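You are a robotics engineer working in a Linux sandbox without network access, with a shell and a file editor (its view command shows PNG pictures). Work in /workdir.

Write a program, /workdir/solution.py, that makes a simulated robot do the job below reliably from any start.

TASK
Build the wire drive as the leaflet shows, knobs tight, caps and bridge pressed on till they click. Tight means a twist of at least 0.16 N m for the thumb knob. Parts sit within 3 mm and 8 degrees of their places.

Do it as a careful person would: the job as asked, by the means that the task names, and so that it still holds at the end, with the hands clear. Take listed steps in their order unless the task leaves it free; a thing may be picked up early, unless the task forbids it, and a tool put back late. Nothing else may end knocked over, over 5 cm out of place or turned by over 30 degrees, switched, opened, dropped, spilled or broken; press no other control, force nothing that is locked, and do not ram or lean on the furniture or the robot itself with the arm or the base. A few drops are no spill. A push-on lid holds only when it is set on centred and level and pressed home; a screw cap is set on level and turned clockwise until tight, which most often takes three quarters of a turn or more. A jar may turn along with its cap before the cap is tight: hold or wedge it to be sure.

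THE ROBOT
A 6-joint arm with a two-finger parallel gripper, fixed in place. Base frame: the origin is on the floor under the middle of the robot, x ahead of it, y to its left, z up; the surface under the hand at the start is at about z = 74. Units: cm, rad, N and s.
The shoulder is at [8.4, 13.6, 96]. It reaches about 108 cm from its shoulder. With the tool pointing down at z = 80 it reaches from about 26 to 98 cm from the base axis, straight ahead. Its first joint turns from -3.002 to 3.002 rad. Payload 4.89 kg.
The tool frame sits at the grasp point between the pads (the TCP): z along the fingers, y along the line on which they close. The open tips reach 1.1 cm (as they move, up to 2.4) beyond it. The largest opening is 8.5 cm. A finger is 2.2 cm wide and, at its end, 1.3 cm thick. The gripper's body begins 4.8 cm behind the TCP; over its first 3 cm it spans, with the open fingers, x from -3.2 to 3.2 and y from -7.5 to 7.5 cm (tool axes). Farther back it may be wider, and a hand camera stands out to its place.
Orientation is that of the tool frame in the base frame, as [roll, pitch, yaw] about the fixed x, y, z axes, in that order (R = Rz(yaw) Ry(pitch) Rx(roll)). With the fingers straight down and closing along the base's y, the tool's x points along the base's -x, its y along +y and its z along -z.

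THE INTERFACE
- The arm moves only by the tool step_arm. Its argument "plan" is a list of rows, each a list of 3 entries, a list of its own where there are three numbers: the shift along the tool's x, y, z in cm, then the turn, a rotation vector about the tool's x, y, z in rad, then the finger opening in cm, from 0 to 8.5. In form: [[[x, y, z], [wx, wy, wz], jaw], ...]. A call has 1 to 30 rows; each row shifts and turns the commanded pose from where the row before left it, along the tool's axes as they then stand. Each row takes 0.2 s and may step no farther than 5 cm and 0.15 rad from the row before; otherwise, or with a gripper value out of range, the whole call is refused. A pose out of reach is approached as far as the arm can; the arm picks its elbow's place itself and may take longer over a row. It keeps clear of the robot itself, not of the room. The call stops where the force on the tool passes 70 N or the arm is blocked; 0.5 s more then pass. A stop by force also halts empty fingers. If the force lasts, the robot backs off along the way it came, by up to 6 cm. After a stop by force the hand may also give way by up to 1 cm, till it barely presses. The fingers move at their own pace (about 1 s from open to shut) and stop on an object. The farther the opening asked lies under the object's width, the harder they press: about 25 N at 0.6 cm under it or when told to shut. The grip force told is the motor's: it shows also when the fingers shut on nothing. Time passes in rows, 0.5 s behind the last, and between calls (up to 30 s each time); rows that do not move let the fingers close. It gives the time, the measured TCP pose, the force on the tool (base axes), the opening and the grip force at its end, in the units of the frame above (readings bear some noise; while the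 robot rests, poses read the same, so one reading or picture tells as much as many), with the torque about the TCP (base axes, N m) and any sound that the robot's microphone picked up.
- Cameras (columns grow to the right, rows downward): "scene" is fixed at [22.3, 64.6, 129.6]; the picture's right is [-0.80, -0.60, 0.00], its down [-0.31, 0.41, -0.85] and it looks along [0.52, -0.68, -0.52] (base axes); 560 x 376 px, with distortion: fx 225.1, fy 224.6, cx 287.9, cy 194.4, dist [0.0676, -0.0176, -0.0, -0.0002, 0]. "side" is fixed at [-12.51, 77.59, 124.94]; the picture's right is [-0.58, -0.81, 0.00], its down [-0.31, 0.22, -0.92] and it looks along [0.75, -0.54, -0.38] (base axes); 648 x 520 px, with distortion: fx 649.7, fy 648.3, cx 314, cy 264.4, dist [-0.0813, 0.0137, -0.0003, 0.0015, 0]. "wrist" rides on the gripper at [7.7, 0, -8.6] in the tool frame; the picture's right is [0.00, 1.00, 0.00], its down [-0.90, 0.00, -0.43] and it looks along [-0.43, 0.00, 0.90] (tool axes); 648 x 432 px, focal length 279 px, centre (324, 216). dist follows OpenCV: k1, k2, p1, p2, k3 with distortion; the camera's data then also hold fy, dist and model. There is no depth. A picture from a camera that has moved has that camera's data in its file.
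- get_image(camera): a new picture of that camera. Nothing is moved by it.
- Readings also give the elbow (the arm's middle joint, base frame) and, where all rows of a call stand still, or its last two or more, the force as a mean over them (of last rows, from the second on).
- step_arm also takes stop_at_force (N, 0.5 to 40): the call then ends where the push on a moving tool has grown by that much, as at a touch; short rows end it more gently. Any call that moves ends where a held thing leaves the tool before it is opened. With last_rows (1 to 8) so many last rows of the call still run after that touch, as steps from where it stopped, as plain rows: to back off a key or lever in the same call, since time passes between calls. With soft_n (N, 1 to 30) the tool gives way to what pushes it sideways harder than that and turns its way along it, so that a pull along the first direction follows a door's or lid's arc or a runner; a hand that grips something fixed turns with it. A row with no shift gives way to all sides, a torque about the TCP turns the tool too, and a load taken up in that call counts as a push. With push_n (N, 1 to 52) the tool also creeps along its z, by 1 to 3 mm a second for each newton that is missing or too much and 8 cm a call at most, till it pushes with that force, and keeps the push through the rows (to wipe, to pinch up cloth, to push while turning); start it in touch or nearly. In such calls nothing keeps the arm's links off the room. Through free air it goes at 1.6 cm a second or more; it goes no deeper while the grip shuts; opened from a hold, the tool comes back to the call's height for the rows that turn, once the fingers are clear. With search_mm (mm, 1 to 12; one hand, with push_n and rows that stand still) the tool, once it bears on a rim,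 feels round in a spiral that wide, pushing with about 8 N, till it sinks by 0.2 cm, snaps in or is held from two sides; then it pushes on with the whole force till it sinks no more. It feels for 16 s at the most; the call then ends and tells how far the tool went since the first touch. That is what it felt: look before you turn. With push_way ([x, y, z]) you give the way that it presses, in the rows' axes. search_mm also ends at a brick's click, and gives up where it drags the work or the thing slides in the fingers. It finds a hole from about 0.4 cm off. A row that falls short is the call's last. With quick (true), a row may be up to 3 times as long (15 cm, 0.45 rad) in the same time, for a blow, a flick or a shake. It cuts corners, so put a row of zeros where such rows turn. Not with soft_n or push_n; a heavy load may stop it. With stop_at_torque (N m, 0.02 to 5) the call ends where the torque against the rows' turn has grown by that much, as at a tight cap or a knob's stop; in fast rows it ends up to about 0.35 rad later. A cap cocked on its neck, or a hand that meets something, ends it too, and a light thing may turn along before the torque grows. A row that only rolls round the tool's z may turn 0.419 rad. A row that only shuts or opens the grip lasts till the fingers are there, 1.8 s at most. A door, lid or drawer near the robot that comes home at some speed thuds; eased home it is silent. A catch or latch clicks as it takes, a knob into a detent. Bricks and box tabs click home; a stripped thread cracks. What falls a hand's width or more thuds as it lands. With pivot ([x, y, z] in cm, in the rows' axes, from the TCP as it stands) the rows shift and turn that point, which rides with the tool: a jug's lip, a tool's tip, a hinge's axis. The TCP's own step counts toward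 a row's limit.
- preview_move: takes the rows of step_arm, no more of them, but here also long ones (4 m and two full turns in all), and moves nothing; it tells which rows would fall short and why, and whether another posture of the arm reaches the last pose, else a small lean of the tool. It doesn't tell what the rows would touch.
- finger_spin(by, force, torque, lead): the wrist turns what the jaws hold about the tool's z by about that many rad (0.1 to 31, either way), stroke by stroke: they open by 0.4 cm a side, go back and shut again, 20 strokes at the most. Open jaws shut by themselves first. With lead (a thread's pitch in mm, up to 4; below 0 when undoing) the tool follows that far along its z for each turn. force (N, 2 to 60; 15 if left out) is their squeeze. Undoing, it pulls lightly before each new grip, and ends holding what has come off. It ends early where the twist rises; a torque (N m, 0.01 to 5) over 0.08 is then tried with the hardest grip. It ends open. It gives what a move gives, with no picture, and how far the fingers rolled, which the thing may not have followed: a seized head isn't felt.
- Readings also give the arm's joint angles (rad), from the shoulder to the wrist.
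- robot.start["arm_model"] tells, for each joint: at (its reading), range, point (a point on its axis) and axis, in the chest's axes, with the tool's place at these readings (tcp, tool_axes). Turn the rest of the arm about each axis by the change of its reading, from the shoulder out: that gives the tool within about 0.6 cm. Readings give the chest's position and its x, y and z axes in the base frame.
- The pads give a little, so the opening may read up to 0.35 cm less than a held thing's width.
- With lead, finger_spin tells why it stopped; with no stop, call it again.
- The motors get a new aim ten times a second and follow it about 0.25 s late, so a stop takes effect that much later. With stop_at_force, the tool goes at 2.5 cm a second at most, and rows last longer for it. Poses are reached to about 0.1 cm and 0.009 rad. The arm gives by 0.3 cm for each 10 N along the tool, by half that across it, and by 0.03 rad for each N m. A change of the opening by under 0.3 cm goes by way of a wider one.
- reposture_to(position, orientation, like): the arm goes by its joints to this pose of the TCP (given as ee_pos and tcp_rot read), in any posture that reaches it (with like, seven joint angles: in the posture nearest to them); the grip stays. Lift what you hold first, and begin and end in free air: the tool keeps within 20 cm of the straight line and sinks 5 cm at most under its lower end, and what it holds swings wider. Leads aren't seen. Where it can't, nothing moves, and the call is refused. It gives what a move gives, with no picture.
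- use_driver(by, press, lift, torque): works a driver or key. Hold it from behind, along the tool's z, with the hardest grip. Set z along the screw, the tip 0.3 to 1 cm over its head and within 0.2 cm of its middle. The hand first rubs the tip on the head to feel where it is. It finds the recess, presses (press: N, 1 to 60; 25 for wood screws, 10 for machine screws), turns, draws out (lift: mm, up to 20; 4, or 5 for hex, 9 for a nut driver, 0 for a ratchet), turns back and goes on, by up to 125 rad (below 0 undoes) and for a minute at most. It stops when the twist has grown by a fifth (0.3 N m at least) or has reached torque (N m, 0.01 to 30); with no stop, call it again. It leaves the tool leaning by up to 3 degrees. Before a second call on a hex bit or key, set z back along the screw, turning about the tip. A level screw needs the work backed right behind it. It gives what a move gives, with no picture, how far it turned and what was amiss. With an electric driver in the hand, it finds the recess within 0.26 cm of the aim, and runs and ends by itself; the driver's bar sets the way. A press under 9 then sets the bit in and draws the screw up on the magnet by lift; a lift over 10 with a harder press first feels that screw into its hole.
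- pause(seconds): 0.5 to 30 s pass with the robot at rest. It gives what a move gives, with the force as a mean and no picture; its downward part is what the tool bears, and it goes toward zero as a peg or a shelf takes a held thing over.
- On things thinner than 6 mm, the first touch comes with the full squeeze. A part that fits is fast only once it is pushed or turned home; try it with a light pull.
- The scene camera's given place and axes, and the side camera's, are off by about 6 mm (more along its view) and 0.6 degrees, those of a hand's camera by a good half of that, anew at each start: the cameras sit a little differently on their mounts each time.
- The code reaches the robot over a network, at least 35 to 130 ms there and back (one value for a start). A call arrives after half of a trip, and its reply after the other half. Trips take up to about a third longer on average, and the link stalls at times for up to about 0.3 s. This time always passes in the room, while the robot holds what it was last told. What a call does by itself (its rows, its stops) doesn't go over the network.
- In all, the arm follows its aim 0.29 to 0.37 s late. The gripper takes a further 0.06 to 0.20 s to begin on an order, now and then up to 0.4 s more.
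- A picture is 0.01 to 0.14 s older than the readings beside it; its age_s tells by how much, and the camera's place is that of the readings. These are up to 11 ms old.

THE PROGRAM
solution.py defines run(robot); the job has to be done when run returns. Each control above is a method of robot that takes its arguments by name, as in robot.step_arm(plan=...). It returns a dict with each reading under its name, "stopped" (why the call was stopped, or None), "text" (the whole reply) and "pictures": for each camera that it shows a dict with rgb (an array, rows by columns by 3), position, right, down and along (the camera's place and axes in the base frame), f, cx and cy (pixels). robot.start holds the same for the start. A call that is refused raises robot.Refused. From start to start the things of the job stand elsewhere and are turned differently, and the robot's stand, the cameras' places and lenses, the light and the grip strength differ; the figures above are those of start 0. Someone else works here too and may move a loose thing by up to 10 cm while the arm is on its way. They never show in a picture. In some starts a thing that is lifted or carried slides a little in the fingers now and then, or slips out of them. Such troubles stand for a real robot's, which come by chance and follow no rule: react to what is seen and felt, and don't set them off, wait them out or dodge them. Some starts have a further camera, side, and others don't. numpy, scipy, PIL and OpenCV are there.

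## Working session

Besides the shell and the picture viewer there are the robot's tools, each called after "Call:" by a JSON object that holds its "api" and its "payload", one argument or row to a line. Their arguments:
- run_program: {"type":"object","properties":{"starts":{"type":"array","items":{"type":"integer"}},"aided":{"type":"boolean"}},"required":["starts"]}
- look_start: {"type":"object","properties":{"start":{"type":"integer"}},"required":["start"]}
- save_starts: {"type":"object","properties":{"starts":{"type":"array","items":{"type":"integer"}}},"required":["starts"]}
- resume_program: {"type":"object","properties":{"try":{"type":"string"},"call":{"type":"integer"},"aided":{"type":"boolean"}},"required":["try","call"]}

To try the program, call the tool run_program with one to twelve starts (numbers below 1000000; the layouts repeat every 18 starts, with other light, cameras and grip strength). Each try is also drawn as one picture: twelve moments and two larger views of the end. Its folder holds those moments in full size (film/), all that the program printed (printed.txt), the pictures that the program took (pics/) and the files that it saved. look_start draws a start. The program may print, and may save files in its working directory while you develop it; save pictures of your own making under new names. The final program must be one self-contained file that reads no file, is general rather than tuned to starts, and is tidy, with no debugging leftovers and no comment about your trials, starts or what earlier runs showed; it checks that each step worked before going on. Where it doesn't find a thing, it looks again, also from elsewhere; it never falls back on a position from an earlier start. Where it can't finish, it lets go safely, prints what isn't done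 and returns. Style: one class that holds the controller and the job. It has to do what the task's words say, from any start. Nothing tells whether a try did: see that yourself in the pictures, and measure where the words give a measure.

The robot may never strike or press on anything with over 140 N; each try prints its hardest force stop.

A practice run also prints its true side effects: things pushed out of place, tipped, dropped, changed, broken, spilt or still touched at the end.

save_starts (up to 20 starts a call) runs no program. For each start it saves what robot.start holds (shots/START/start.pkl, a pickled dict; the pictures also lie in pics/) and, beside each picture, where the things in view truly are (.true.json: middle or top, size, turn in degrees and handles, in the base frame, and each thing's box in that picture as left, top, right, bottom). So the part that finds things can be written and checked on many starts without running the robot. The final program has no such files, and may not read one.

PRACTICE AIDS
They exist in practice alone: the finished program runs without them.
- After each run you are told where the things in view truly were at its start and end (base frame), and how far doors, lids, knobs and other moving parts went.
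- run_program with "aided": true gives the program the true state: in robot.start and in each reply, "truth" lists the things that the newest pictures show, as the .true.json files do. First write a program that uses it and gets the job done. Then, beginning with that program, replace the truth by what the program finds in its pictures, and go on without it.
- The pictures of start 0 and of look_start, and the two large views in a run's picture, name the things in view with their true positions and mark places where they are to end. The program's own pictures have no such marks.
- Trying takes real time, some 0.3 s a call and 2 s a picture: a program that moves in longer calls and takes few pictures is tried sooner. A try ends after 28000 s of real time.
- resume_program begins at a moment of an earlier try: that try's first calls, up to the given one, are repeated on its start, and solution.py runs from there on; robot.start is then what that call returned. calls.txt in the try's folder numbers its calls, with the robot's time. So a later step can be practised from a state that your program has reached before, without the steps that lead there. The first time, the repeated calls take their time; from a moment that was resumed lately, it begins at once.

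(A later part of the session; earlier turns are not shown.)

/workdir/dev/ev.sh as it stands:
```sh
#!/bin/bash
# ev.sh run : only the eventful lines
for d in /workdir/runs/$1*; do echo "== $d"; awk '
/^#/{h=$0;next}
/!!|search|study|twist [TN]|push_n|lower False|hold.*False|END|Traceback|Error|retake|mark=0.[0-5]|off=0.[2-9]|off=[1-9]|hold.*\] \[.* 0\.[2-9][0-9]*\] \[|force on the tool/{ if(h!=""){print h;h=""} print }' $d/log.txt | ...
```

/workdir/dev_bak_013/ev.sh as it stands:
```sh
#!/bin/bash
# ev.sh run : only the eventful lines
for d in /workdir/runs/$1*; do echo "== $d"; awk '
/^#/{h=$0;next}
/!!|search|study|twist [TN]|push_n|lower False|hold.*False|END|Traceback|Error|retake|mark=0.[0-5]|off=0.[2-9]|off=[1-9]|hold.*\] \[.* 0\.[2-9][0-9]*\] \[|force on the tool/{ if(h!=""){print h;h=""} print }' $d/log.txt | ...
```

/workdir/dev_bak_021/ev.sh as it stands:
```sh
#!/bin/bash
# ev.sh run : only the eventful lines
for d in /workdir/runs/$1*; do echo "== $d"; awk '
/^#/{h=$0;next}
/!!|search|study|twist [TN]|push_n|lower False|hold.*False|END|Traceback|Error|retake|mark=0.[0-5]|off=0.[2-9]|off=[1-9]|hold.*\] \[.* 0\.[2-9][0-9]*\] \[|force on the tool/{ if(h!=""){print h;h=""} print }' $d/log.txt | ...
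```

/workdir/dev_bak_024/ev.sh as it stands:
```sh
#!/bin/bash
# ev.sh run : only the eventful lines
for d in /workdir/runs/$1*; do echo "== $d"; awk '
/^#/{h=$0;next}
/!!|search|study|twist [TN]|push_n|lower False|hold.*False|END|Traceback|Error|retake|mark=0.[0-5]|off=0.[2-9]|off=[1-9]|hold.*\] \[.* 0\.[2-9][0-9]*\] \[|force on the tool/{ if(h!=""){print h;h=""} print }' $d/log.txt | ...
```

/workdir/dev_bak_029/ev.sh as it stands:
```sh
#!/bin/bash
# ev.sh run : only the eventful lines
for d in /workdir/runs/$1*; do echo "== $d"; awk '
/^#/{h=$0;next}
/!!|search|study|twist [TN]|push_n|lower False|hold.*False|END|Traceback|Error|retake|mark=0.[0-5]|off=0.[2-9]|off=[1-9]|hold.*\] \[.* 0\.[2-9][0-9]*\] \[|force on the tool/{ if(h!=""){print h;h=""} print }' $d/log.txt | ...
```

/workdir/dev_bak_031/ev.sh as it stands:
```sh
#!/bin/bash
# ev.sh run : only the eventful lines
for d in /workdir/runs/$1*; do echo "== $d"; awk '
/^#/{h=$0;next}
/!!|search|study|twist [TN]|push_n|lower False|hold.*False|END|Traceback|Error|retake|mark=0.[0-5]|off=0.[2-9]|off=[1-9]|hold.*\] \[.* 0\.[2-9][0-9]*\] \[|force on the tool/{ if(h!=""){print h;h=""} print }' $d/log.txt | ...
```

```bash
cd /workdir; cat dev/p1_geom.py dev/p2_find.py
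```

```text
"""Builds the four-roll wire drive in the order of its leaflet.

Everything is found with the hand camera by fitting solid models to the edges in its pictures.
Lengths are in cm and poses are 4 x 4 matrices. The housing's frame has its origin in the middle
pocket, x along the wire, y toward the motor and z up. A part's frame has its origin at the foot
of the hole or block by which it is mounted.
"""
from functools import lru_cache
from itertools import islice, product

import cv2
import numpy as np
from scipy.spatial import ConvexHull, KDTree
from scipy.spatial.transform import Rotation

PI = np.pi


class Record:
    """Named fields."""

    def __init__(self, **fields):
        vars(self).update(fields)


# ---------------------------------------------------------------- poses

def pose(place=(0, 0, 0), turn=(0, 0, 0)):
    """The pose at a place, turned by a rotation vector or by a yaw."""
    out = np.eye(4)
    out[:3, :3] = cv2.Rodrigues(np.array((0, 0, turn) if np.isscalar(turn) else turn, float))[0]
    out[:3, 3] = place
    return out


def inverse(frame):
    out = np.eye(4)
    out[:3, :3] = frame[:3, :3].T
    out[:3, 3] = -frame[:3, :3].T @ frame[:3, 3]
    return out


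def apply(frame, points):
    return np.asarray(points, float) @ frame[:3, :3].T + frame[:3, 3]


def shifted(frame, by):
    out = frame.copy()
    out[:3, 3] += by
    return out


def raised(frame, by):
    return shifted(frame, (0, 0, by))


def backed(hand, by):
    return hand @ pose((0, 0, -by))


def rotvec(frame):
    return Rotation.from_matrix(frame[:3, :3]).as_rotvec()


def yaw_of(frame):
    return np.arctan2(frame[1, 0], frame[0, 0])


def wrap(angle, period=2 * PI):
    return (angle + period / 2) % period - period / 2


def unit(vectors):
    return vectors / np.maximum(np.linalg.norm(vectors, axis=-1, keepdims=True), 1e-9)


DOWN = pose(turn=(0, PI, 0))


def hand_pose(place, yaw, lean=(0, 0)):
    """The tool pointing down, turned by yaw and then leaned about the base's x and y."""
    return pose(place, (lean[0], lean[1], 0)) @ pose(turn=float(yaw)) @ DOWN


def yaw_and_lean(hand):
    across = np.cross((0, 0, -1), hand[:3, 2])
    lean = unit(across) * np.arctan2(np.linalg.norm(across), -hand[2, 2])
    return yaw_of(pose(turn=-lean) @ hand @ DOWN), lean[:2]


# ---------------------------------------------------------------- solid models

def block(xs, ys, zs):
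    return np.array([(x, y, z) for x in xs for y in ys for z in zs], float)


def ring(radius, z, at=(0, 0), sides=32, phase=0.0):
    angles = phase + np.arange(sides) * 2 * PI / sides
    return np.c_[at[0] + radius * np.cos(angles), at[1] + radius * np.sin(angles), np.full(sides, z)]


def post(profile, at=(0, 0), sides=32, phase=0.0):
    """An upright turned solid; profile lists (z, radius)."""
    return np.vstack([ring(radius, z, at, sides, phase) for z, radius in profile])


def rod(profile, height, sides=24, phase=0.0):
    """A turned solid along x; profile lists (x, radius)."""
    return post(profile, (0, height), sides, phase)[:, [2, 0, 1]]


def edge_samples(start, end, spacing):
    count = max(1, round(np.linalg.norm(end - start) / spacing))
    return start + np.outer((np.arange(count) + 0.5) / count, end - start)


def model(solids, holes=(), spacing=0.2):
    """Convex solids and the rims of holes in their tops and bottoms, with points along all of their edges."""
    rows, planes = [], []
    for index, corners in enumerate(solids):
        hull = ConvexHull(corners)
        planes.append(np.unique(hull.equations.round(6), axis=0))
        normals = hull.equations[:, :3]
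        for face, neighbours in enumerate(hull.neighbors):
            for opposite, other in enumerate(neighbours):
                bend = normals[face] @ normals[other]
                if other > face and bend < 0.9999:
                    start, end = corners[np.delete(hull.simplices[face], opposite)]
                    rows += [(*point, *unit(end - start), *normals[face], *normals[other], bend < 0.8, index)
                             for point in edge_samples(start, end, spacing)]
    for index, rim in enumerate(holes, len(solids)):
        out = (0, 0, 1 if rim[0, 2] > 0.1 else -1)
        for start, end in zip(rim, np.roll(rim, 1, axis=0)):
            rows += [(*point, *unit(end - start), *out, *out, True, index)
                     for point in edge_samples(start, end, spacing)]
    rows = np.array(rows, float)
    return Record(solids=solids, holes=holes, planes=planes, corners=np.vstack(solids), points=rows[:, :3],
                  tangents=rows[:, 3:6], normals=rows[:, 6:12].reshape(-1, 2, 3), crease=rows[:, 12] > 0,
                  owner=rows[:, 13].astype(int), bias=np.zeros(len(rows)))


def lying(kind, turn):
    """A part turned in some way, with its middle over the origin and its lowest corner at height zero."""
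    return shifted(turn, (*-apply(turn, kind.middle)[:2], -apply(turn, kind.corners)[:, 2].min()))


def resting_poses(kind):
    """The poses in which a part can lie on a level bench, upright first."""
    faces = ConvexHull(kind.corners).equations
    heights = -(faces[:, :3] @ kind.middle + faces[:, 3])
    feet = kind.middle + heights[:, None] * faces[:, :3]
    stable = ((feet @ faces[:, :3].T + faces[:, 3]).max(1) < 1e-6) & (heights < 2.3)
    downs = [np.array([0.0, 0, -1])]
    for down in faces[stable][np.argsort(heights[stable]), :3]:
        down = np.array([np.hypot(*down[:2]), 0, down[2]]) if kind.symmetry > 2 else down
        if all(down @ other < 0.8 for other in downs):
            downs.append(down)
    return [lying(kind, pose(turn=Rotation.align_vectors([(0, 0, -1)], [down])[0].as_rotvec())) for down in downs]


def pinch(width, axes, *points):
    """Where a part can be held: across one axis, or from all round in the plane of two."""
    basis = np.eye(3)[["xyz".index(axis) for axis in axes]]
    ways = ring(1, 0, sides=24 if len(axes) == 2 else 2)[:, :len(axes)] @ basis
    return [Record(point=np.array(point, float), width=width, axis=way, flat=len(axes) == 1)
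            for point in points for way in ways]


def kind_of_part(name, colour, symmetry, solids, holes, pinches):
    """A part's model. symmetry tells in how many equal steps it may be turned about its z."""
    kind = model(solids, holes)
    kind.name, kind.colour, kind.symmetry, kind.pinches = name, colour, symmetry, pinches
    kind.middle = np.average([corners.mean(0) for corners in solids], 0,
                             [ConvexHull(corners).volume for corners in solids])
    kind.radius = np.linalg.norm(kind.corners - kind.middle, axis=1).max()
    kind.rests = resting_poses(kind)
    return kind


def bore(radius, heights, at=(0, 0), sides=20, phase=0.0):
    return [ring(radius, z, at, sides, phase) for z in heights]


def guide(name, colour, symmetry, half, tubes):
    return kind_of_part(name, colour, symmetry,
                        [block((-half, half), (-0.6, 0.6), (0, 2.6))] + [rod(tube, 1.6) for tube in tubes], [],
                        pinch(1.2, "y", (0, 0, 1.7), (0, 0, 0.9)) + pinch(2.6, "z", (0, 0, 1.3))
                        + pinch(2 * half, "x", *block((0,), (-0.3, 0.3), (0.4, 2.3)))
                        + pinch(0.8, "yz", *block((half + 1.4, 3.3 * half), (0,), (1.6,))))


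def roll(name, symmetry, radius, holes):
    kind = kind_of_part(name, "grey", symmetry, [post([(0, radius), (1.2, radius)], sides=48)], holes,
                        pinch(2 * radius, "xy", (0, 0, 0.6), (0, 0, 0.95)) + pinch(1.2, "z", *ring(1.4, 0.6, sides=8)))
    kind.rests = [rest for rest in kind.rests if rest[2, 2] > -0.5]
    return kind


def red_arm(name, side):
    def prong(inner, outer):
        return np.vstack([block((inner, outer), (0.05, 1.03), (2.23, 3.0)),
                          block((outer, (inner + outer) / 2), (0.05, 1.03), (3.38,))])

    solids = [block((-1.09, 8.49), (-1.69, 1.09), (0, 0.96)),
              post([(0.96, 0.47), (3.03, 0.47), (3.18, 0.32)], (3.2, -0.72), 20),
              block((6.36, 8.24), (0.05, 1.03), (0.96, 2.23)), prong(6.93, 6.36), prong(7.67, 8.24)]
    return kind_of_part(name, "red", 1, [corners * (side, 1, 1) for corners in solids], bore(0.44, (0.96, 0)),
                        pinch(0.98, "xy", (side * 3.2, -0.72, 2.2)) + pinch(1.9, "x", (side * 7.3, 0.54, 2.2))
                        + pinch(2.8, "y", (side * 4.8, -0.3, 0.5), (side * 1.2, -0.3, 0.5))
                        + pinch(1.0, "z", *block((side * 1.4, side * 5.0), (-1.2, 0.6), (0.48,))))


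ROUND = 36
END_TUBES = [(1.2, 0.4), (4.8, 0.4), (5.4, 0.15)], [(-2.2, 0.4), (-1.2, 0.4)], [(-2.8, 0.6), (-2.2, 0.4)]
INLET = guide("inlet guide", "blue", 1, 1.2, END_TUBES)
OUTLET = guide("outlet guide", "yellow", 1, 1.2, END_TUBES)
MIDDLE = guide("middle guide", "grey", 2, 0.8,
               [[(side * 0.8, 0.4), (side * 2.6, 0.4), (side * 3.2, 0.15)] for side in (-1, 1)])
DRIVE_ROLL = roll("drive roll", 6, 1.97, bore(0.83, (1.2, 0), sides=6, phase=PI / 6))
PRESSURE_ROLL = roll("pressure roll", ROUND, 1.98, bore(0.52, (1.2, 0)))
KNOB = kind_of_part("thumb knob", "grey", ROUND, [post([(0, 1.05), (1.0, 1.05)]), post([(1.0, 1.23), (2.04, 1.23)])],
                    bore(0.4, (0,)), pinch(2.48, "xy", (0, 0, 1.5), (0, 0, 1.15))
                    + pinch(2.04, "z", (0, 0, 1.02), *ring(0.7, 1.02, sides=8)))
LEFT_ARM = red_arm("left red arm", -1)
RIGHT_ARM = red_arm("right red arm", 1)
BRIDGE = kind_of_part("green bridge", "green", 2, [block((-2.09, 2.09), (-0.79, 0.79), (0, 1.66))],
                      bore(0.44, (0,), (-1.3, 0)) + bore(0.44, (0,), (1.3, 0)),
                      pinch(4.2, "x", (0, 0, 0.83)) + pinch(1.6, "y", *block((-1.6, 0, 1.6), (0,), (0.83,)))
                      + pinch(1.7, "z", *block((-1.6, 0, 1.6), (0,), (0.83,))))
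CAP = kind_of_part("yellow cap", "yellow", ROUND, [post([(0, 0.94), (1.15, 0.94), (1.29, 0.8)])], bore(0.52, (0,)),
                   pinch(1.88, "xy", (0, 0, 0.65), (0, 0, 1.0))
                   + pinch(1.3, "z", (0, 0, 0.65), *ring(0.65, 0.65, sides=8)))
TENSIONER = kind_of_part(
    "tensioner", "grey", 1,
    [post([(0, 0.82), (1.39, 0.82)]), rod([(0.75, 0.26), (7.35, 0.26)], 0.89), rod([(7.35, 0.7), (7.5, 0.7)], 0.89),
     rod([(7.5, 0.28), (9.8, 0.28)], 0.89), rod([(9.8, 0.96), (12.38, 0.96)], 0.89, 8, PI / 8)], bore(0.4, (1.39, 0)),
    pinch(1.66, "xy", (0, 0, 0.7)) + pinch(0.55, "yz", (5.5, 0, 0.89)) + pinch(1.8, "y", (11, 0, 0.89))
    + pinch(1.8, "z", (11, 0, 0.89)))
KINDS = [INLET, MIDDLE, OUTLET, DRIVE_ROLL, KNOB, LEFT_ARM, RIGHT_ARM, BRIDGE, PRESSURE_ROLL, CAP, TENSIONER]
GUIDES = [INLET, MIDDLE, OUTLET]
FLAT_SIDED = [*GUIDES, BRIDGE]
SNAPPING = [BRIDGE, CAP]
RED_ARMS = [LEFT_ARM, RIGHT_ARM]


def pocket(x, half):
    outer = half + 0.25
    return [block((x - outer, x + outer), (side * 0.68, side * 0.91), (0, 0.42)) for side in (-1, 1)] + \
           [block((x + side * half, x + side * outer), (-0.68, 0.68), (0, 0.42)) for side in (-1, 1)]


def housing():
    solids = [block((-13.43, 13.43), (-5.53, 5.88), (-2.55, -0.14))] + pocket(0, 0.86)
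    for side in (-1, 1):
        shaft, pivot, anchor = (side * 4.5, -2.11), (side * 1.3, 2.73), (side * 8.6, -3.27)
        solids += pocket(side * 11.22, 1.28) + [
            post([(0, 1.18), (0.98, 1.18)], shaft),
            post([(0.98, 0.79), (1.95, 0.79), (2.15, 0.6)], shaft, 6, PI / 6),
            post([(2.15, 0.29), (2.88, 0.29), (3.0, 0.19)], shaft, 16),
            post([(0, 0.39), (2.85, 0.39), (3.0, 0.25)], pivot, 20),
            post([(0, 0.74), (1.7, 0.74)], anchor, 24),
            post([(1.7, 0.34), (3.45, 0.34), (3.6, 0.21)], anchor, 20),
            block((side * 6.0, side * 7.2), (3.92, 4.52), (0, 0.48)),
            block((side * 7.4, side * 8.2), (0.43, 0.91), (0, 0.33))]
    return model(solids, spacing=0.25)


HOUSING = housing()
HOUSING_HEIGHT = 3.0
HOUSING_FOOT = model([block((-15.5, 15.5), (-4.6, 4.8), (-3, -2.55)),
                      post([(5.0, 1.4), (12.0, 1.4)], (3.0, -1.5), 16)[:, [0, 2, 1]]], spacing=0.3)
HOUSING_FOOT.points = np.vstack([HOUSING_FOOT.points,
                                 block(np.arange(-13, 13.1, 0.65), np.arange(-5, 5.5, 0.65), (-0.1,))])
LEAFLET_SLOPE = pose(turn=(PI / 3, 0, 0))
LEAFLET = model([apply(LEAFLET_SLOPE, block((-21, 21), (0, 30), (-0.1, 0)))], spacing=0.8)
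LEAFLET_STAND = model([np.vstack([LEAFLET.corners, block((-21, 21), (22,), (0,))])], spacing=0.8)
LEAFLET_STAND.points = np.vstack([LEAFLET_STAND.points,
                                  apply(LEAFLET_SLOPE, block(np.arange(-20, 21), np.arange(1, 30), (0,)))])


def seats():
    """Where the parts go, in the leaflet's order.

    entry is how high a part stands when it meets its pin or pocket, and depth how high when the hand has done
    lowering it. It is held by its first pinch with the finger tips at a point, closing at a turn from its y.
    """
    def seat(kind, place, yaw, entry, point, turn, depth=0.0):
        width = kind.pinches[0].width
        tool = np.add(point, (0, 0, finger_reach(width)))
        return Record(kind=kind, place=pose(place, float(yaw)), entry=entry, depth=depth, width=width, frame=None,
                      tries=0, grips=[hand_pose(tool, turn + flip) for flip in (0, PI)])

    sides = (-1, 1)
    return [seat(INLET, (-11.22, -0.06, 0), 0, 0.42, (0, 0, 1.0), 0),
            seat(MIDDLE, (0, -0.06, 0), 0, 0.42, (0, 0, 1.0), 0),
            seat(OUTLET, (11.22, -0.06, 0), PI, 0.42, (0, 0, 1.0), 0),
            *(seat(DRIVE_ROLL, (side * 4.5, -2.11, 1.0), 0, 2.0, (0, 0, 0.35), 0) for side in sides),
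            *(seat(KNOB, (side * 4.5, -2.11, 2.2), 0, 0.8, (0, 0, 0.5), PI / 2, 0.6) for side in sides),
            *(seat(kind, (side * 1.3, 2.73, 0), side * 0.008, 3.0, (side * 3.2, -0.72, 1.35), PI / 2)
              for side, kind in zip(sides, RED_ARMS)),
            seat(BRIDGE, (0, 2.73, 1.8), 0, 1.2, (0, 0, 0.4), PI / 2),
            *(seat(PRESSURE_ROLL, (side * 4.5, 2.02, 1.0), 0, 2.2, (0, 0, 0.35), -side * 0.75, 1.1) for side in sides),
            *(seat(CAP, (side * 4.5, 2.02, 2.25), 0, 0.95, (0, 0, 0.4), -side * 0.7) for side in sides),
            *(seat(TENSIONER, (side * 8.6, -3.27, 1.7), PI / 2, 1.9, (0, 0, 0.4), 0) for side in sides)]


# ---------------------------------------------------------------- pictures

CAMERA = np.array([[0, -0.9027, -0.4303, 7.69], [1, 0, 0, 0], [0, -0.4303, 0.9027, -8.56], [0, 0, 0, 1]])


def finger_reach(opening):
    """How far the finger tips stand beyond the TCP."""
    return np.interp(opening, (0, 1.5, 3, 4.5, 6.5, 8.5), (2.42, 2.45, 2.37, 2.2, 1.77, 1.1))


def finger_boxes(opening, margin=0.0):
    """The fingers' pads and knuckles as (x, y, z) ranges in the tool frame."""
    half, tip = opening / 2, finger_reach(opening)
    return [((-x - margin, x + margin), sorted((side * (half + inner), side * (half + outer + margin))),
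             (tip - back, tip - front + margin))
            for side in (-1, 1)
            for x, inner, outer, front, back in ((1.1, -margin, 0.75, 0, 3.8), (0.8, 0, 1.3, 0.2, 3.8),
< truncated lines 324-533 >
...en, blue - green])


def bench_tone(views):
    pixels = np.vstack([tones(view.image)[view.free > 0][::17] for view in views])
    return np.median(pixels[pixels[:, 2] < np.median(pixels[:, 2])], axis=0)


def contrast(view, bench):
    """The picture's tones less those of the bare bench round about, and where it is light enough for the bench."""
    tone = tones(view.image)
    bare = (np.abs(tone - bench) < (0.9, 0.08, 0.13)).all(2) & (view.free > 0)
    small = cv2.resize(np.dstack([tone, np.ones(bare.shape)]).astype(np.float32) * bare[..., None], None,
                       fx=0.25, fy=0.25, interpolation=cv2.INTER_AREA)
    small = cv2.GaussianBlur(small, (0, 0), 4) + 0.05 * cv2.GaussianBlur(small, (0, 0), 15)
    ground = (small[..., :3] + 1e-3 * bench) / (small[..., 3:] + 1e-3)
    ground = cv2.resize(ground.astype(np.float32), bare.shape[::-1])
    return tone - ground, tone[..., 0] > bench[0] - 1


def glare(yellow, bright):
    """Those bright patches that are shot through with yellow: brass that mirrors a lamp."""
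    both = cv2.morphologyEx(np.minimum(1, yellow + bright), cv2.MORPH_CLOSE, np.ones((5, 5)))
    labels = cv2.connectedComponents((both > 0.4).astype(np.uint8))[1]
    share = np.bincount(labels.ravel(), yellow.ravel()) / np.bincount(labels.ravel())
    return both * (labels > 0) * (share[labels] > 0.1)


def colours(view, bench):
    """For each colour of part, how surely each pixel shows it."""
    tone, lit = contrast(view, bench)
    light, redness, blueness = tone.transpose(2, 0, 1)
    red = ramp(redness, 0.22, 0.45)
    blue = ramp(blueness, 0.3, 0.5) * ramp(-redness, 0.1, 0.2)
    green = ramp(-redness, 0.16, 0.32) * ramp(-blueness, -0.2, 0)
    yellow = ramp(-blueness, 0.12, 0.26) * (1 - red) * (1 - green)
    yellow = np.maximum(yellow, glare(yellow, ramp(light, 0.08, 0.2) * (1 - np.max([red, blue, green], axis=0))))
    grey = np.maximum(ramp(blueness + 0.15 * ramp(light, 0.1, 1), 0.04, 0.12), ramp(np.abs(light + 0.2), 0.55, 0.95))
    grey *= 1 - np.max([red, blue, green, yellow], axis=0)
    some = np.minimum(1, red + blue + green + yellow + grey)
    return {"red": red, "blue": blue, "green": green, "yellow": yellow, "grey": grey, "any": some,
            "pale": grey * ramp(light, -0.7, -0.3), "bare": (1 - some) * lit}


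def frame_points(width, ys):
    """Points round a rectangle."""
    corners = np.array([(-width, ys[0], 0), (width, ys[0], 0), (width, ys[1], 0), (-width, ys[1], 0)], float)
    return np.vstack([edge_samples(a, b, 4) for a, b in zip(corners, np.roll(corners, -1, axis=0))])


def scan(views, colour, inner, outer, xs, ys, z, yaws):
    """The pose of a grid that puts the inner points on a colour and the outer points off it, and how well."""
    places = np.stack(np.meshgrid(xs, ys, [z]), -1).reshape(-1, 1, 3)
    points = np.vstack([inner, outer])
    best = (-1.0, None)
    for yaw in yaws:
        world = places + apply(pose(turn=float(yaw)), points)
        total, count = 0, 0.2
        for view in views:
            pixels = project(view, world)
            seen = sample(view.free, pixels, cv2.INTER_NEAREST)
            total, count = total + seen * (2 * sample(view.colours[colour], pixels) - 1), count + seen
        votes = total / count
        merit = (votes[:, :len(inner)].mean(1) - votes[:, len(inner):].mean(1)) / 2
        if merit.max() > best[0]:
            best = (merit.max(), pose(places[merit.argmax(), 0], float(yaw)))
    return best


def find_housing(views, bench):
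    """The housing's pose to within about half a centimetre, or None."""
    inner, outer = frame_points(12.2, (-4.2, 4.6)), frame_points(17.5, (-8.5, 8.5))
    merit, frame = scan(views, "grey", inner, outer, np.arange(40, 96, 1.5), np.arange(-36, 64, 1.5),
                        bench + HOUSING_HEIGHT - 1, np.arange(-PI, 0, 0.1))
    if merit < 0.5:
        return None
    fits = []
    for turn in (0.0, PI):
        fit = sweep(views, HOUSING, raised(frame, 1) @ pose(turn=turn), (1.8, 1.8, 0, 0, 0, 0.12), count=15)
        fits.append(sweep(views, HOUSING, fit, (0.5, 0.5, 0, 0, 0, 0.03)))

    def motor(fit):
        pixels = [project(view, apply(fit, [(3, y, -1) for y in range(7, 12)]))[None] for view in views]
        return sum((sample(view.colours["grey"] * view.free, at)).sum() for view, at in zip(views, pixels))

    return max(fits, key=motor)


def find_leaflet(views, bench):
    """The pose of the middle of the leaflet's lower edge, with y pointing away from the reader, or None."""
    inner, outer = frame_points(19.5, (1.2, 14)), frame_points(23, (-2, 40))
    inner, outer = apply(LEAFLET_SLOPE, inner), apply(LEAFLET_SLOPE, outer[outer[:, 1] < 20])
    merit, frame = scan(views, "pale", inner, outer, np.arange(56, 122, 1.5), np.arange(-45, 75, 1.5), bench,
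                        np.arange(-PI / 2 - 0.6, -PI / 2 + 0.61, 0.08))
    if merit < 0.35:
        return None
    frame = sweep(views, LEAFLET, frame, (2, 2, 0, 0, 0, 0.08), count=15)
    return refine(views, LEAFLET, frame, (1, 1, 0, 0, 0, 0.1))


def calibrate(views, housing, mount):
    """Fits the housing's pose and the camera's place on its mount to pictures from many sides."""
    for view in views:
        alone = sweep([view], HOUSING, housing, (1.2, 1.2, 0.9, 0, 0, 0), count=15)
        alone = refine([view], HOUSING, alone, (1, 1, 1, 0.02, 0.02, 0.02), widths=(3, 2, 2, 1.2, 0.8))
        view.marks = project(view, apply(alone, HOUSING.points))
    stiffness = np.diag(1 / np.array([1, 1, 1, 0.1] + [0.4] * 3 + [0.01] * 3) ** 2)
    for width in (30, 6, 3, 1.5, 1, 0.8, 0.6, 0.6):
        normal, pull = stiffness.copy(), -stiffness @ np.r_[np.zeros(4), mount[:3, 3], rotvec(mount)]
        for edges in gather(views, HOUSING, housing, (), 6):
            offset, strength = nearest_edges(edges, 1.5 * width)
            if width > 2:
                offset, strength = ((edges.view.marks[edges.ids] - edges.pixels) * edges.across).sum(1), 1
            lever = np.c_[leverage(edges, housing)[:, (0, 1, 2, 5)], -leverage(edges, edges.view.camera)]
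            weighted = lever.T * edge_weights(offset, strength, width)
            normal += weighted @ lever
            pull += weighted @ offset
        step = np.linalg.solve(normal, pull)
        housing, mount = housing @ pose(step[:3], step[3]), mount @ pose(step[4:7], step[7:])
        for view in views:
            view.camera = view.told @ mount
    return housing, mount


def silhouette(view, shape, frame, grown=0):
    mask = outline(view, shape.solids, frame, np.zeros_like(view.free), 1)
    return cv2.dilate(mask, np.ones((2 * grown + 1,) * 2, np.uint8))


def rule_out(views, shape, frame):
    """Takes a known thing out of the search."""
    for view in views:
        if apply(inverse(view.camera) @ frame, shape.corners)[:, 2].max() > 3:
            view.open &= 1 - silhouette(view, shape, frame, 5 if shape is LEAFLET_STAND else 2)


def overlap(views, kind, frame):
    """How well a part's silhouette matches a patch of its colour, and what share of it is in sight."""
    hits, size, spill, sight = 0, 0, 0, 0
    for view in views:
        corners = project(view, apply(frame, kind.corners))
        if (np.abs(corners - view.centre) > 2 * view.centre).any():
            continue
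        inside, own = silhouette(view, kind, frame), view.colours[kind.colour]
        border = silhouette(view, kind, frame, round(0.7 * view.focal / distance_to(view, frame[:3, 3]))) - inside
        whole = inside.sum() / max(0.01, (np.abs(corners - view.centre) < view.centre).all(1).mean())
        inside, border = inside * view.open > 0, border * view.open > 0
        hits += (0.7 * own[inside] + 0.3 * view.colours["any"][inside]).sum()
        size += inside.sum()
        spill += own[border].sum()
        sight = max(sight, inside.sum() / max(whole, 1))
    return hits / max(size + spill, 1), sight


def distance_to(view, point):
    return np.linalg.norm(point - view.camera[:3, 3])


def middle_of(part):
    return apply(part.frame, part.kind.middle)


def patches(views, bench):
    """Coloured patches of a part's size that no known thing explains; grey, cut-off and distant ones come last."""
    found = []
    for view in views:
        for colour in {kind.colour for kind in KINDS}:
            mask = ((view.colours[colour] > 0.5) & (view.open > 0)).astype(np.uint8)
            _, labels, stats, middles = cv2.connectedComponentsWithStats(mask)
            for label in 1 + np.flatnonzero(stats[1:, 4] > 25):
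                spot = on_level(view, middles[label], bench + 0.8)
                depth, distance = apply(inverse(view.camera), spot)[2], distance_to(view, spot)
                area = stats[label, 4] * (depth / view.focal) ** 2 * depth / distance
                if 0.9 < area < 70 and distance < 70:
                    patch = (labels == label).astype(np.uint8)
                    around = (cv2.dilate(patch, np.ones((int(3 * view.focal / distance),) * 2)) - patch) * view.open > 0
                    if around.any() and view.colours["bare"][around].mean() > 0.55:
                        cut = (cv2.dilate(patch, np.ones((3, 3))) > view.open).any()
                        found.append(Record(colour=colour, spot=np.r_[spot[:2], bench], view=view,
                                            pixels=np.nonzero(patch), distance=distance, cut=cut))
    return sorted(found, key=lambda patch: (patch.colour == "grey", patch.cut, patch.distance))


def overhead(view, spot, half, grid):
    """A camera in the same place that looks straight down, with a spot of the bench in its middle."""
    flat = Record(camera=pose(view.camera[:3, 3], (PI, 0, 0)), focal=(view.camera[2, 3] - spot[2]) / grid, centre=0)
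    flat.centre = half - project(flat, spot)
    return flat


def guesses(views, kind, rest, spot):
    """The poses near a spot in which a part lying a certain way covers most of its colour, with their merits."""
    grid = 0.2 if kind.radius > 3 else 0.12
    half, reach = int((kind.radius + 2) / grid), int(kind.radius / grid) + 4
    steps = np.arange(-half - reach, half + reach + 1) * grid
    ground = spot + np.stack(np.meshgrid(steps, -steps, [0]), -1)[:, :, 0]
    evidence = [sample((view.colours[kind.colour] + view.colours["any"] - 1) * view.open, project(view, ground))
                for view in views]
    flats = [overhead(view, spot, half, grid) for view in views]
    level = abs(rest[2, 2]) > 0.99
    period = 2 * PI / kind.symmetry if level else 2 * PI
    found = []
    for yaw in np.arange(0, period, min(0.3, 0.6 / kind.radius) if kind.symmetry <= 2 or not level else 7):
        frame = pose(spot, float(yaw)) @ rest
        merit = sum(cv2.matchTemplate(seen.astype(np.float32), outline(
            flat, kind.solids, frame, np.zeros((2 * half + 1,) * 2, np.float32), 1), cv2.TM_CCORR)
                    for flat, seen in zip(flats, evidence))
        _, best, _, (column, row) = cv2.minMaxLoc(merit)
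        found.append((best * grid ** 2, yaw, shifted(frame, ((column - reach) * grid, (reach - row) * grid, 0))))
    found.sort(key=lambda guess: -guess[0])
    turned = [guess for guess in found if abs(wrap(guess[1] - found[0][1], period)) > 1.2]
    return [(merit, kind, frame) for merit, _, frame in found[:1] + turned[:1]]


def settle(views, kind, frame, others, play=0.3):
    """Fits a part that lies on the bench to the edges near its supposed pose."""
    turns = kind.symmetry <= 2 or abs(frame[2, 2]) < 0.99
    spread = (1, 1, 0, 0, 0, 0.1 * turns)
    frame = sweep(views, kind, frame, (play, play, 0, 0, 0, turns * play / kind.radius), others, count=9)
    frame = refine(views, kind, frame, spread, others)
    if kind is TENSIONER:
        frame = max((refine(views, kind, frame @ pose((x, 0, 0)), spread, others) for x in (-1, -0.5, 0, 0.5, 1)),
                    key=lambda fit: agreement(views, kind, fit, others))
    if kind is DRIVE_ROLL and not turns:
        frame = max((frame @ pose(turn=turn) for turn in np.linspace(-PI / 6, PI / 6, 10, endpoint=False)),
                    key=lambda fit: agreement(views, kind, fit, others, len(kind.solids)))
        frame = refine(views, kind, frame, (1, 1, 0, 0, 0, 0.1), others)
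    return frame


def showing(views, point, radius):
    """The three pictures that show a point from nearest and most steeply, and the most of a circle round it."""
    def cost(view):
        share = sample(view.open, project(view, point + ring(radius, 0))[None], cv2.INTER_NEAREST).mean()
        return distance_to(view, point) ** 3 / (view.camera[2, 3] - point[2]) ** 2 / (0.1 + share) ** 2

    views = [view for view in views if sample(view.free, project(view, point)[None, None], cv2.INTER_NEAREST)[0, 0]]
    return sorted(views, key=cost)[:3]


def likeness(views, kind, frame, others):
    """A mark for a supposed part: its colour, its outline and the holes that it should show."""
    match, sight = overlap(views, kind, frame)
    if match < 0.45 or sight < 0.6:
        return 0.0
    holes = [agreement(views, kind, frame, others, len(kind.solids) + index) for index in range(len(kind.holes))]
    return match + agreement(views, kind, frame, others) + 0.05 * (frame[2, 2] > 0.99) \
        + 0.4 * max(0, max(holes, default=0) - 0.4)


def identify(views, patch, kinds, upset, others):
    """The part that best explains a patch, or None. Parts of the upset kinds may lie any way up."""
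    kinds = [kind for kind in kinds if kind.colour == patch.colour]
    views = showing(views, patch.spot + (0, 0, 0.8), 4) or [patch.view]
    found = [guess for kind in kinds for rest in kind.rests[:None if kind in upset else 1]
             for guess in guesses(views, kind, rest, patch.spot)]
    found = sorted((guess for guess in found if silhouette(patch.view, *guess[1:], 2)[patch.pixels].mean() > 0.3),
                   key=lambda guess: -guess[0])
    parts = []
    for merit, kind, frame in found[:12]:
        if merit > 0 and merit > 0.55 * found[0][0]:
            frame = settle(views, kind, frame, others)
            parts.append(Record(kind=kind, frame=frame, mark=likeness(views, kind, frame, others),
                                distance=distance_to(views[0], patch.spot), examined=False))
    return max((part for part in parts if part.mark > 1.25), key=lambda part: part.mark, default=None)


def find_parts(views, bench, kinds, upset, others):
    """The parts that the pictures show where they are still open to the search."""
    parts, tried = [], []
    for patch in patches(views, bench):
        if patch.view.open[patch.pixels].mean() < 0.5 or any(
                patch.colour == other.colour and np.linalg.norm(patch.spot - other.spot) < 1 for other in tried):
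            continue
        tried.append(patch)
        part = identify(views, patch, kinds, upset, others)
        if part:
            parts.append(part)
            rule_out(views, part.kind, part.frame)
    return parts
```

```bash
cd /workdir; bash dev/ev.sh 031_start141 200; bash dev/ev.sh 031_start137 200
```

```text
== /workdir/runs/031_start141
# 94 [<outlet guide 11.2>] t 199.0 cpu 51
  !! 102 insert the outlet guide slipped out of the fingers [ 76.8  -11.55  86.47] t 214.3 the held thing left the tool
# 103 [<outlet guide 11.2>] t 216.0 cpu 51
  search 103 [outlet guide]
   study [pic105] + [<outlet guide [ 77.8 -14.1  75.3] up1.0 m1.68>] - []
    study [pic112] + [<outlet guide [ 77.9 -14.1  75.3] up1.0 m1.69>] - []
  !! 126 insert the outlet guide slipped out of the fingers [72.33 10.64 86.49] t 272.7 the held thing left the tool
# 127 [<outlet guide 11.2>] t 274.3 cpu 61
  search 127 [outlet guide]
   search_housing 127 [outlet guide]
   study [pic129] + [<outlet guide [74.8  1.1 75.3] up1.0 m1.59> <drive roll [39.2  9.  74.5] up1.0 m1.25>] - []
    study [pic146] + [<outlet guide [74.7  1.1 75.3] up1.0 m1.67>] - []
# 223 [<thumb knob -4.5>] t 499.8 cpu 101
  !! 232 insert the thumb knob slipped out of the fingers [64.74 55.64 85.96] t 515.2 the held thing left the tool
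# 233 [<thumb knob -4.5>] t 516.9 cpu 102
  search 233 [thumb knob]
   study [pic235] + [<thumb knob [78.4 59.  75. ] up1.0 m1.45>] - []
    study [pic242] + [<thumb knob [78.4 59.1 74.9] up-1.0 m1.53>] - []
   study [pic250] + [<thumb knob [51.5 -4.9 75. ] up1.0 m1.70>] - [<drive roll [39.2  9.  74.5] up1.0 m1.25>]
# 282 [<thumb knob 4.5>] t 783.4 cpu 113
   study [pic297] + [<thumb knob [72.  54.  74.9] up-1.0 m1.57>] - []
   study [pic316] + [<thumb knob [72.  54.  74.9] up-1.0 m1.56>] - []
   study [pic335] + [<thumb knob [72.1 54.  74.9] up-1.0 m1.56>] - []
   study [pic354] + [<thumb knob [72.1 54.1 74.9] up-1.0 m1.58>] - []
  !! 373 fetch no good hold was found on the thumb knob [71.93 54.08 79.56] t 1039.8 None
# 374 [<thumb knob 4.5>] t 1041.2 cpu 202
   study [pic376] + [<thumb knob [71.9 54.1 74.9] up-1.0 m1.57>] - []
   !! 392 set_down the thumb knob slipped out of the fingers [71.93 54.14 85.58] t 1096.4 the held thing left the tool
# 393 [<thumb knob 4.5>] t 1098.0 cpu 222
  search 393 [thumb knob]
   study [pic395] + [<thumb knob [74.5 57.8 75. ] up1.0 m1.60>] - []
    study [pic402] + [<thumb knob [74.5 57.8 75. ] up1.0 m1.65>] - []
# 660 [<tensioner 8.6>] t 1805.1 cpu 287
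END 16 t 1856.0 cpu 290
== /workdir/runs/031_start137
# 187 [<thumb knob -4.5>] t 376.2 cpu 80
   !! 194 grasp the thumb knob was not between the fingers [82.13 -1.92 76.8 ] t 389.1 None
# 195 [<thumb knob -4.5>] t 390.6 cpu 81
  search 195 [thumb knob]
   search_housing 195 [thumb knob]
   study [pic198] + [<thumb knob [75.8 -0.6 75. ] up1.0 m1.78>] - []
    study [pic207] + [<thumb knob [75.8 -0.6 75. ] up1.0 m1.78>] - []
  !! 222 insert the thumb knob slipped out of the fingers [74.07  2.3  85.79] t 464.2 the held thing left the tool
# 223 [<thumb knob -4.5>] t 465.7 cpu 101
  search 223 [thumb knob]
   search_housing 223 [thumb knob]
   study [pic254] + [<thumb knob [80.  -4.  75.2] up0.2 m1.54>] - []
   study [pic273] + [<thumb knob [79.6 -4.3 75. ] up1.0 m1.81>] - []
# 307 [<thumb knob 4.5>] t 839.6 cpu 159
   study [pic310] + [<thumb knob [74. 71. 75.] up1.0 m1.78>] - []
   study [pic330] + [<thumb knob [62.1 56.  75. ] up1.0 m1.78>] - []
# 417 [<green bridge 0.0>] t 1246.5 cpu 191
   . 435 {'push_n': 8, 'search_mm': 3} [0.06 0.   0.05] F [0.5, 0.6, 1.3] w 4.23 it sank and bears again, or is held from two sides
# 550 [<tensioner -8.6>] t 1492.9 cpu 208
   !! 559 grasp the tensioner slipped out of the fingers [ 65.98 -18.07  78.31] t 1512.2 None
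# 560 [<tensioner -8.6>] t 1513.2 cpu 209
  search 560 [tensioner]
   study [pic562] + [<tensioner [ 59.  -20.2  74.8] up1.0 m1.92>] - []
    study [pic569] + [<tensioner [ 59.  -20.2  74.8] up1.0 m1.93>] - []
# 601 [<tensioner 8.6>] t 1645.7 cpu 261
   study [pic604] + [<tensioner [52.8 36.8 74.8] up1.0 m1.90>] - []
   study [pic623] + [<tensioner [54.  37.9 74.8] up1.0 m1.87>] - []
END 16 t 1831.8 cpu 348
```

```bash
cd /workdir; sed -n 318,521p dev/p1_geom.py; sed -n 1,20p dev/p2_find.py
```

```text
    """The fingers' pads and knuckles as (x, y, z) ranges in the tool frame."""
    half, tip = opening / 2, finger_reach(opening)
    return [((-x - margin, x + margin), sorted((side * (half + inner), side * (half + outer + margin))),
             (tip - back, tip - front + margin))
            for side in (-1, 1)
            for x, inner, outer, front, back in ((1.1, -margin, 0.75, 0, 3.8), (0.8, 0, 1.3, 0.2, 3.8),
                                                 (2.0, -0.3, 1.6, 3.7, 7.5), (1.4, 0, 3.0, 4.3, 7.5))]


def hand_boxes(opening):
    """The whole gripper with its camera."""
    half = 5.6 + 0.22 * opening
    return finger_boxes(opening) + [((-3.2, 3.2), (-half, half), (-8, -4.8)), ((-4.5, 4.5), (-7.5, 7.5), (-20, -7.8)),
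                                    ((0, 10.5), (-3, 3), (-13, -7))]


@lru_cache(64)
def hand_corners(opening):
    return np.vstack([block(*box) for box in hand_boxes(opening)])


def lowest(hand, opening):
    """The height of the gripper's lowest corner."""
    return (hand_corners(opening) @ hand[2, :3]).min() + hand[2, 3]


def gap_to(boxes, points):
    """The least distance from points to boxes; below zero inside."""
    boxes = np.array(boxes)
    beyond = np.maximum(boxes[:, :, 0] - points[:, None], points[:, None] - boxes[:, :, 1])
    return (np.linalg.norm(beyond.clip(0), axis=2) + beyond.max(2).clip(None, 0)).min(initial=9)


def project(view, points):
    local = apply(inverse(view.camera), points)
    return view.centre + view.focal * local[..., :2] / np.maximum(local[..., 2:], 1e-3)


def on_level(view, pixel, z):
    """The point at a height that a pixel shows."""
    ray = view.camera[:3, :3] @ np.r_[(pixel - view.centre) / view.focal, 1]
    return view.camera[:3, 3] + ray * (z - view.camera[2, 3]) / min(ray[2], -0.01)


def outline(view, solids, frame, mask, value):
    """Paints the silhouettes of solids into a mask of the picture."""
    for corners in solids:
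        pixels = np.clip(project(view, apply(frame, corners)), -2000, 2000).astype(np.float32)
        cv2.fillConvexPoly(mask, (cv2.convexHull(pixels) * 16).astype(np.int32), value, shift=4)
    return mask


def sample(image, pixels, order=cv2.INTER_LINEAR):
    pixels = pixels.astype(np.float32)
    return cv2.remap(image, pixels[..., 0], pixels[..., 1], order)


def hidden(points, eye, planes, skin=0.03):
    """Which points lie behind or inside one of the convex solids."""
    out = np.zeros(len(points), bool)
    for faces in planes:
        at_point = points @ faces[:, :3].T + faces[:, 3] + skin
        rate = faces[:, :3] @ eye + faces[:, 3] + skin - at_point
        cross = -at_point / np.where(np.abs(rate) < 1e-9, 1e-9, rate)
        out |= np.where(rate < 0, cross, 0).max(1).clip(0) < np.where(rate >= 0, cross, 1).min(1).clip(None, 1)
    return out


def edges_in(view, shape, frame, others, span):
    """The model's edge points that a picture shows, with the edge strength across each of them."""
    eye = apply(inverse(frame), view.camera[:3, 3])
    facing = np.einsum("nkd,nd->nk", shape.normals, eye - shape.points) > 0
    rim = facing[:, 0] != facing[:, 1]
    ids = np.flatnonzero(rim | (shape.crease & facing.any(1)))
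    world = apply(frame, shape.points[ids])
    pixels = project(view, world)
    seen = sample(view.free, pixels[None], cv2.INTER_NEAREST)[0] > 0
    seen[seen] = ~hidden(shape.points[ids[seen]], eye, shape.planes)
    for other, where in others:
        around = project(view, apply(where, other.corners))
        if seen.any() and (around.min(0) < pixels.max(0)).all() and (around.max(0) > pixels.min(0)).all():
            back = inverse(where)
            seen[seen] = ~hidden(apply(back, world[seen]), apply(back, view.camera[:3, 3]), other.planes, -0.03)
    along = project(view, world + 0.01 * shape.tangents[ids] @ frame[:3, :3].T) - pixels
    seen &= np.linalg.norm(along, axis=1) * np.linalg.norm(world - view.camera[:3, 3], axis=1) > 0.003 * view.focal
    if seen.sum() < 4:
        return None
    ids, world, pixels, along = ids[seen], world[seen], pixels[seen], unit(along[seen])
    across = along[:, ::-1] * (-1, 1)
    steps = np.arange(-2 * span - 2, 2 * span + 3) / 2
    line = pixels[:, None] + (shape.bias[ids, None] + steps)[..., None] * across[:, None]
    colours = sum(sample(view.image, line + side * along[:, None], cv2.INTER_CUBIC) for side in (-1, 0, 1)) / 3
    change = np.linalg.norm(colours[:, 3:-1] - colours[:, 1:-3], axis=2)
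    level = cv2.blur(colours.max(2), (9, 1))[:, 2:-2]
    slope = np.stack([((project(view, world + 0.01 * axis) - pixels) * across).sum(1) / 0.01 for axis in np.eye(3)], 1)
    return Record(view=view, ids=ids, world=world, pixels=pixels, across=across, slope=slope, rim=rim[ids],
                  change=change, strength=change / (change + 0.1 * level + 4), span=span)


def nearest_edges(edges, width):
    """The offset in pixels from each model point to its likeliest picture edge, and that edge's strength."""
    change = edges.change
    offsets = np.arange(1, change.shape[1] - 1) / 2 - edges.span
    peak = (change[:, 1:-1] >= change[:, :-2]) & (change[:, 1:-1] > change[:, 2:])
    merit = peak * edges.strength[:, 1:-1] ** 2 * np.exp(-0.5 * (offsets / width) ** 2)
    rows, best = np.arange(len(change)), merit.argmax(1)
    before, top, after = (change[rows, best + k] for k in range(3))
    fine = np.clip((before - after) / np.minimum(2 * (before + after - 2 * top), -1e-6), -0.5, 0.5)
    return offsets[best] + fine / 2, edges.strength[rows, best + 1] * peak[rows, best]


def edge_weights(offset, strength, width):
    return strength ** 2 / (1 + (offset / width) ** 2) ** 2


def leverage(edges, frame):
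    """Pixels that each edge point moves for shifts along and turns about a frame's axes."""
    return np.c_[edges.slope @ frame[:3, :3], np.cross(edges.world - frame[:3, 3], edges.slope) @ frame[:3, :3]]


def gather(views, shape, frame, others, span):
    return [edges for edges in (edges_in(view, shape, frame, others, span) for view in views) if edges]


def upright_at(frame, shape):
    return pose(apply(frame, (shape.corners.min(0) + shape.corners.max(0)) / 2))


def nudged(frame, about, step):
    return about @ pose(step[:3], step[3:]) @ inverse(about) @ frame


def sweep(views, shape, frame, ranges, others=(), about=None, count=11):
    """The pose, within ranges of the six freedoms, at which the model lies on the strongest edges."""
    about = upright_at(frame, shape) if about is None else about
    steps = np.stack(np.meshgrid(*[np.linspace(-size, size, count) if size else [0.0] for size in ranges]), -1)
    steps = steps.reshape(-1, 6)
    merit = np.zeros(len(steps))
    for edges in gather(views, shape, frame, others, 24):
        some = slice(None, None, 1 + len(edges.ids) // 300)
        moves = steps @ leverage(edges, about)[some].T
        blur = max(1.0, 2 * np.abs(moves).max(0).mean() / count)
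        strength = cv2.GaussianBlur(edges.strength[some], (0, 1), blur) * np.where(edges.rim[some], 1, 0.5)[:, None]
        columns = np.clip(np.rint(2 * (moves + edges.span)).astype(int), 0, strength.shape[1] - 1)
        merit += strength[np.arange(len(strength)), columns].sum(1)
    return nudged(frame, about, steps[merit.argmax()]) if merit.any() else frame


def refine(views, shape, frame, spread, others=(), about=None, expected=None, widths=(2.0, 1.2, 0.8, 0.6)):
    """Draws the model onto the nearest edges. spread tells how far each freedom may stray from the expected pose."""
    about = upright_at(frame, shape) if about is None else about
    expected = frame if expected is None else expected
    free = np.flatnonzero(spread)
    stiffness = np.diag(1 / np.array(spread, float)[free] ** 2)
    for width in widths:
        astray = inverse(about) @ frame @ inverse(expected) @ about
        normal, pull = stiffness.copy(), -stiffness @ np.r_[astray[:3, 3], rotvec(astray)][free]
        for edges in gather(views, shape, frame, others, 6):
            offset, strength = nearest_edges(edges, 1.5 * width)
            lever = leverage(edges, about)[:, free]
            weighted = lever.T * edge_weights(offset, strength, width)
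            normal += weighted @ lever
            pull += weighted @ offset
        step = np.zeros(6)
        step[free] = np.linalg.solve(normal, pull)
        frame = nudged(frame, about, step)
    return frame


def agreement(views, shape, frame, others=(), owner=None):
    """How well the model's outline and holes lie on picture edges, from 0 to 1."""
    marks = []
    for edges in gather(views, shape, frame, others, 4):
        offset, strength = nearest_edges(edges, 1.5)
        owners = shape.owner[edges.ids]
        counted = edges.rim | (owners >= len(shape.solids)) if owner is None else owners == owner
        marks += list((np.minimum(1, strength / 0.55) ** 2 * np.exp(-0.5 * (offset / 0.9) ** 2))[counted])
    return np.mean(marks) if len(marks) >= 8 else 0.0


def traced(view, shape, frame):
    """A copy of a model that keeps only the edges which a picture shows, and expects them just as it shows them."""
    edges = edges_in(view, shape, frame, (), 4)
    if edges is None:
        return shape
    offset, strength = nearest_edges(edges, 2.0)
    clear = (strength > 0.3) & (np.abs(offset) < 2.8)
    kept = {name: getattr(shape, name)[edges.ids[clear]] for name in ("points", "tangents", "normals", "crease", "owner")}
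    return Record(**{**vars(shape), **kept, "bias": offset[clear]})


def make_view(picture, mount, opening):
    """A hand camera picture with the tool's pose and a mask of what the gripper leaves free."""
    told = np.eye(4)
    told[:3, :3] = Rotation.from_matrix(np.array([picture[k] for k in ("right", "down", "along")]).T).as_matrix()
    told[:3, 3] = picture["position"]
    view = Record(picture=picture, image=picture["rgb"].astype(np.float32), told=told, camera=told @ mount,
                  hand=told @ inverse(CAMERA), opening=opening, focal=picture["f"],
                  centre=np.array([picture["cx"], picture["cy"]]) - 0.5)
    view.free = np.zeros(view.image.shape[:2], np.uint8)
    view.free[4:335, 4:-4] = 1
    margin = 0.06 if np.any(mount != np.eye(4)) else 0.6
    outline(view, [block(*box) for box in finger_boxes(opening, margin)], view.hand, view.free, 0)
    return view


# ---------------------------------------------------------------- finding things

def ramp(values, low, high):
    return np.clip((values - low) / (high - low), 0, 1)


def tones(image):
    """Brightness, redness and blueness on a log scale."""
    red, green, blue = np.log(cv2.GaussianBlur(image, (0, 0), 0.7) + 8).transpose(2, 0, 1)
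    return np.dstack([(red + 2 * green + blue) / 4, red - green, blue - green])


def bench_tone(views):
    pixels = np.vstack([tones(view.image)[view.free > 0][::17] for view in views])
    return np.median(pixels[pixels[:, 2] < np.median(pixels[:, 2])], axis=0)


def contrast(view, bench):
```

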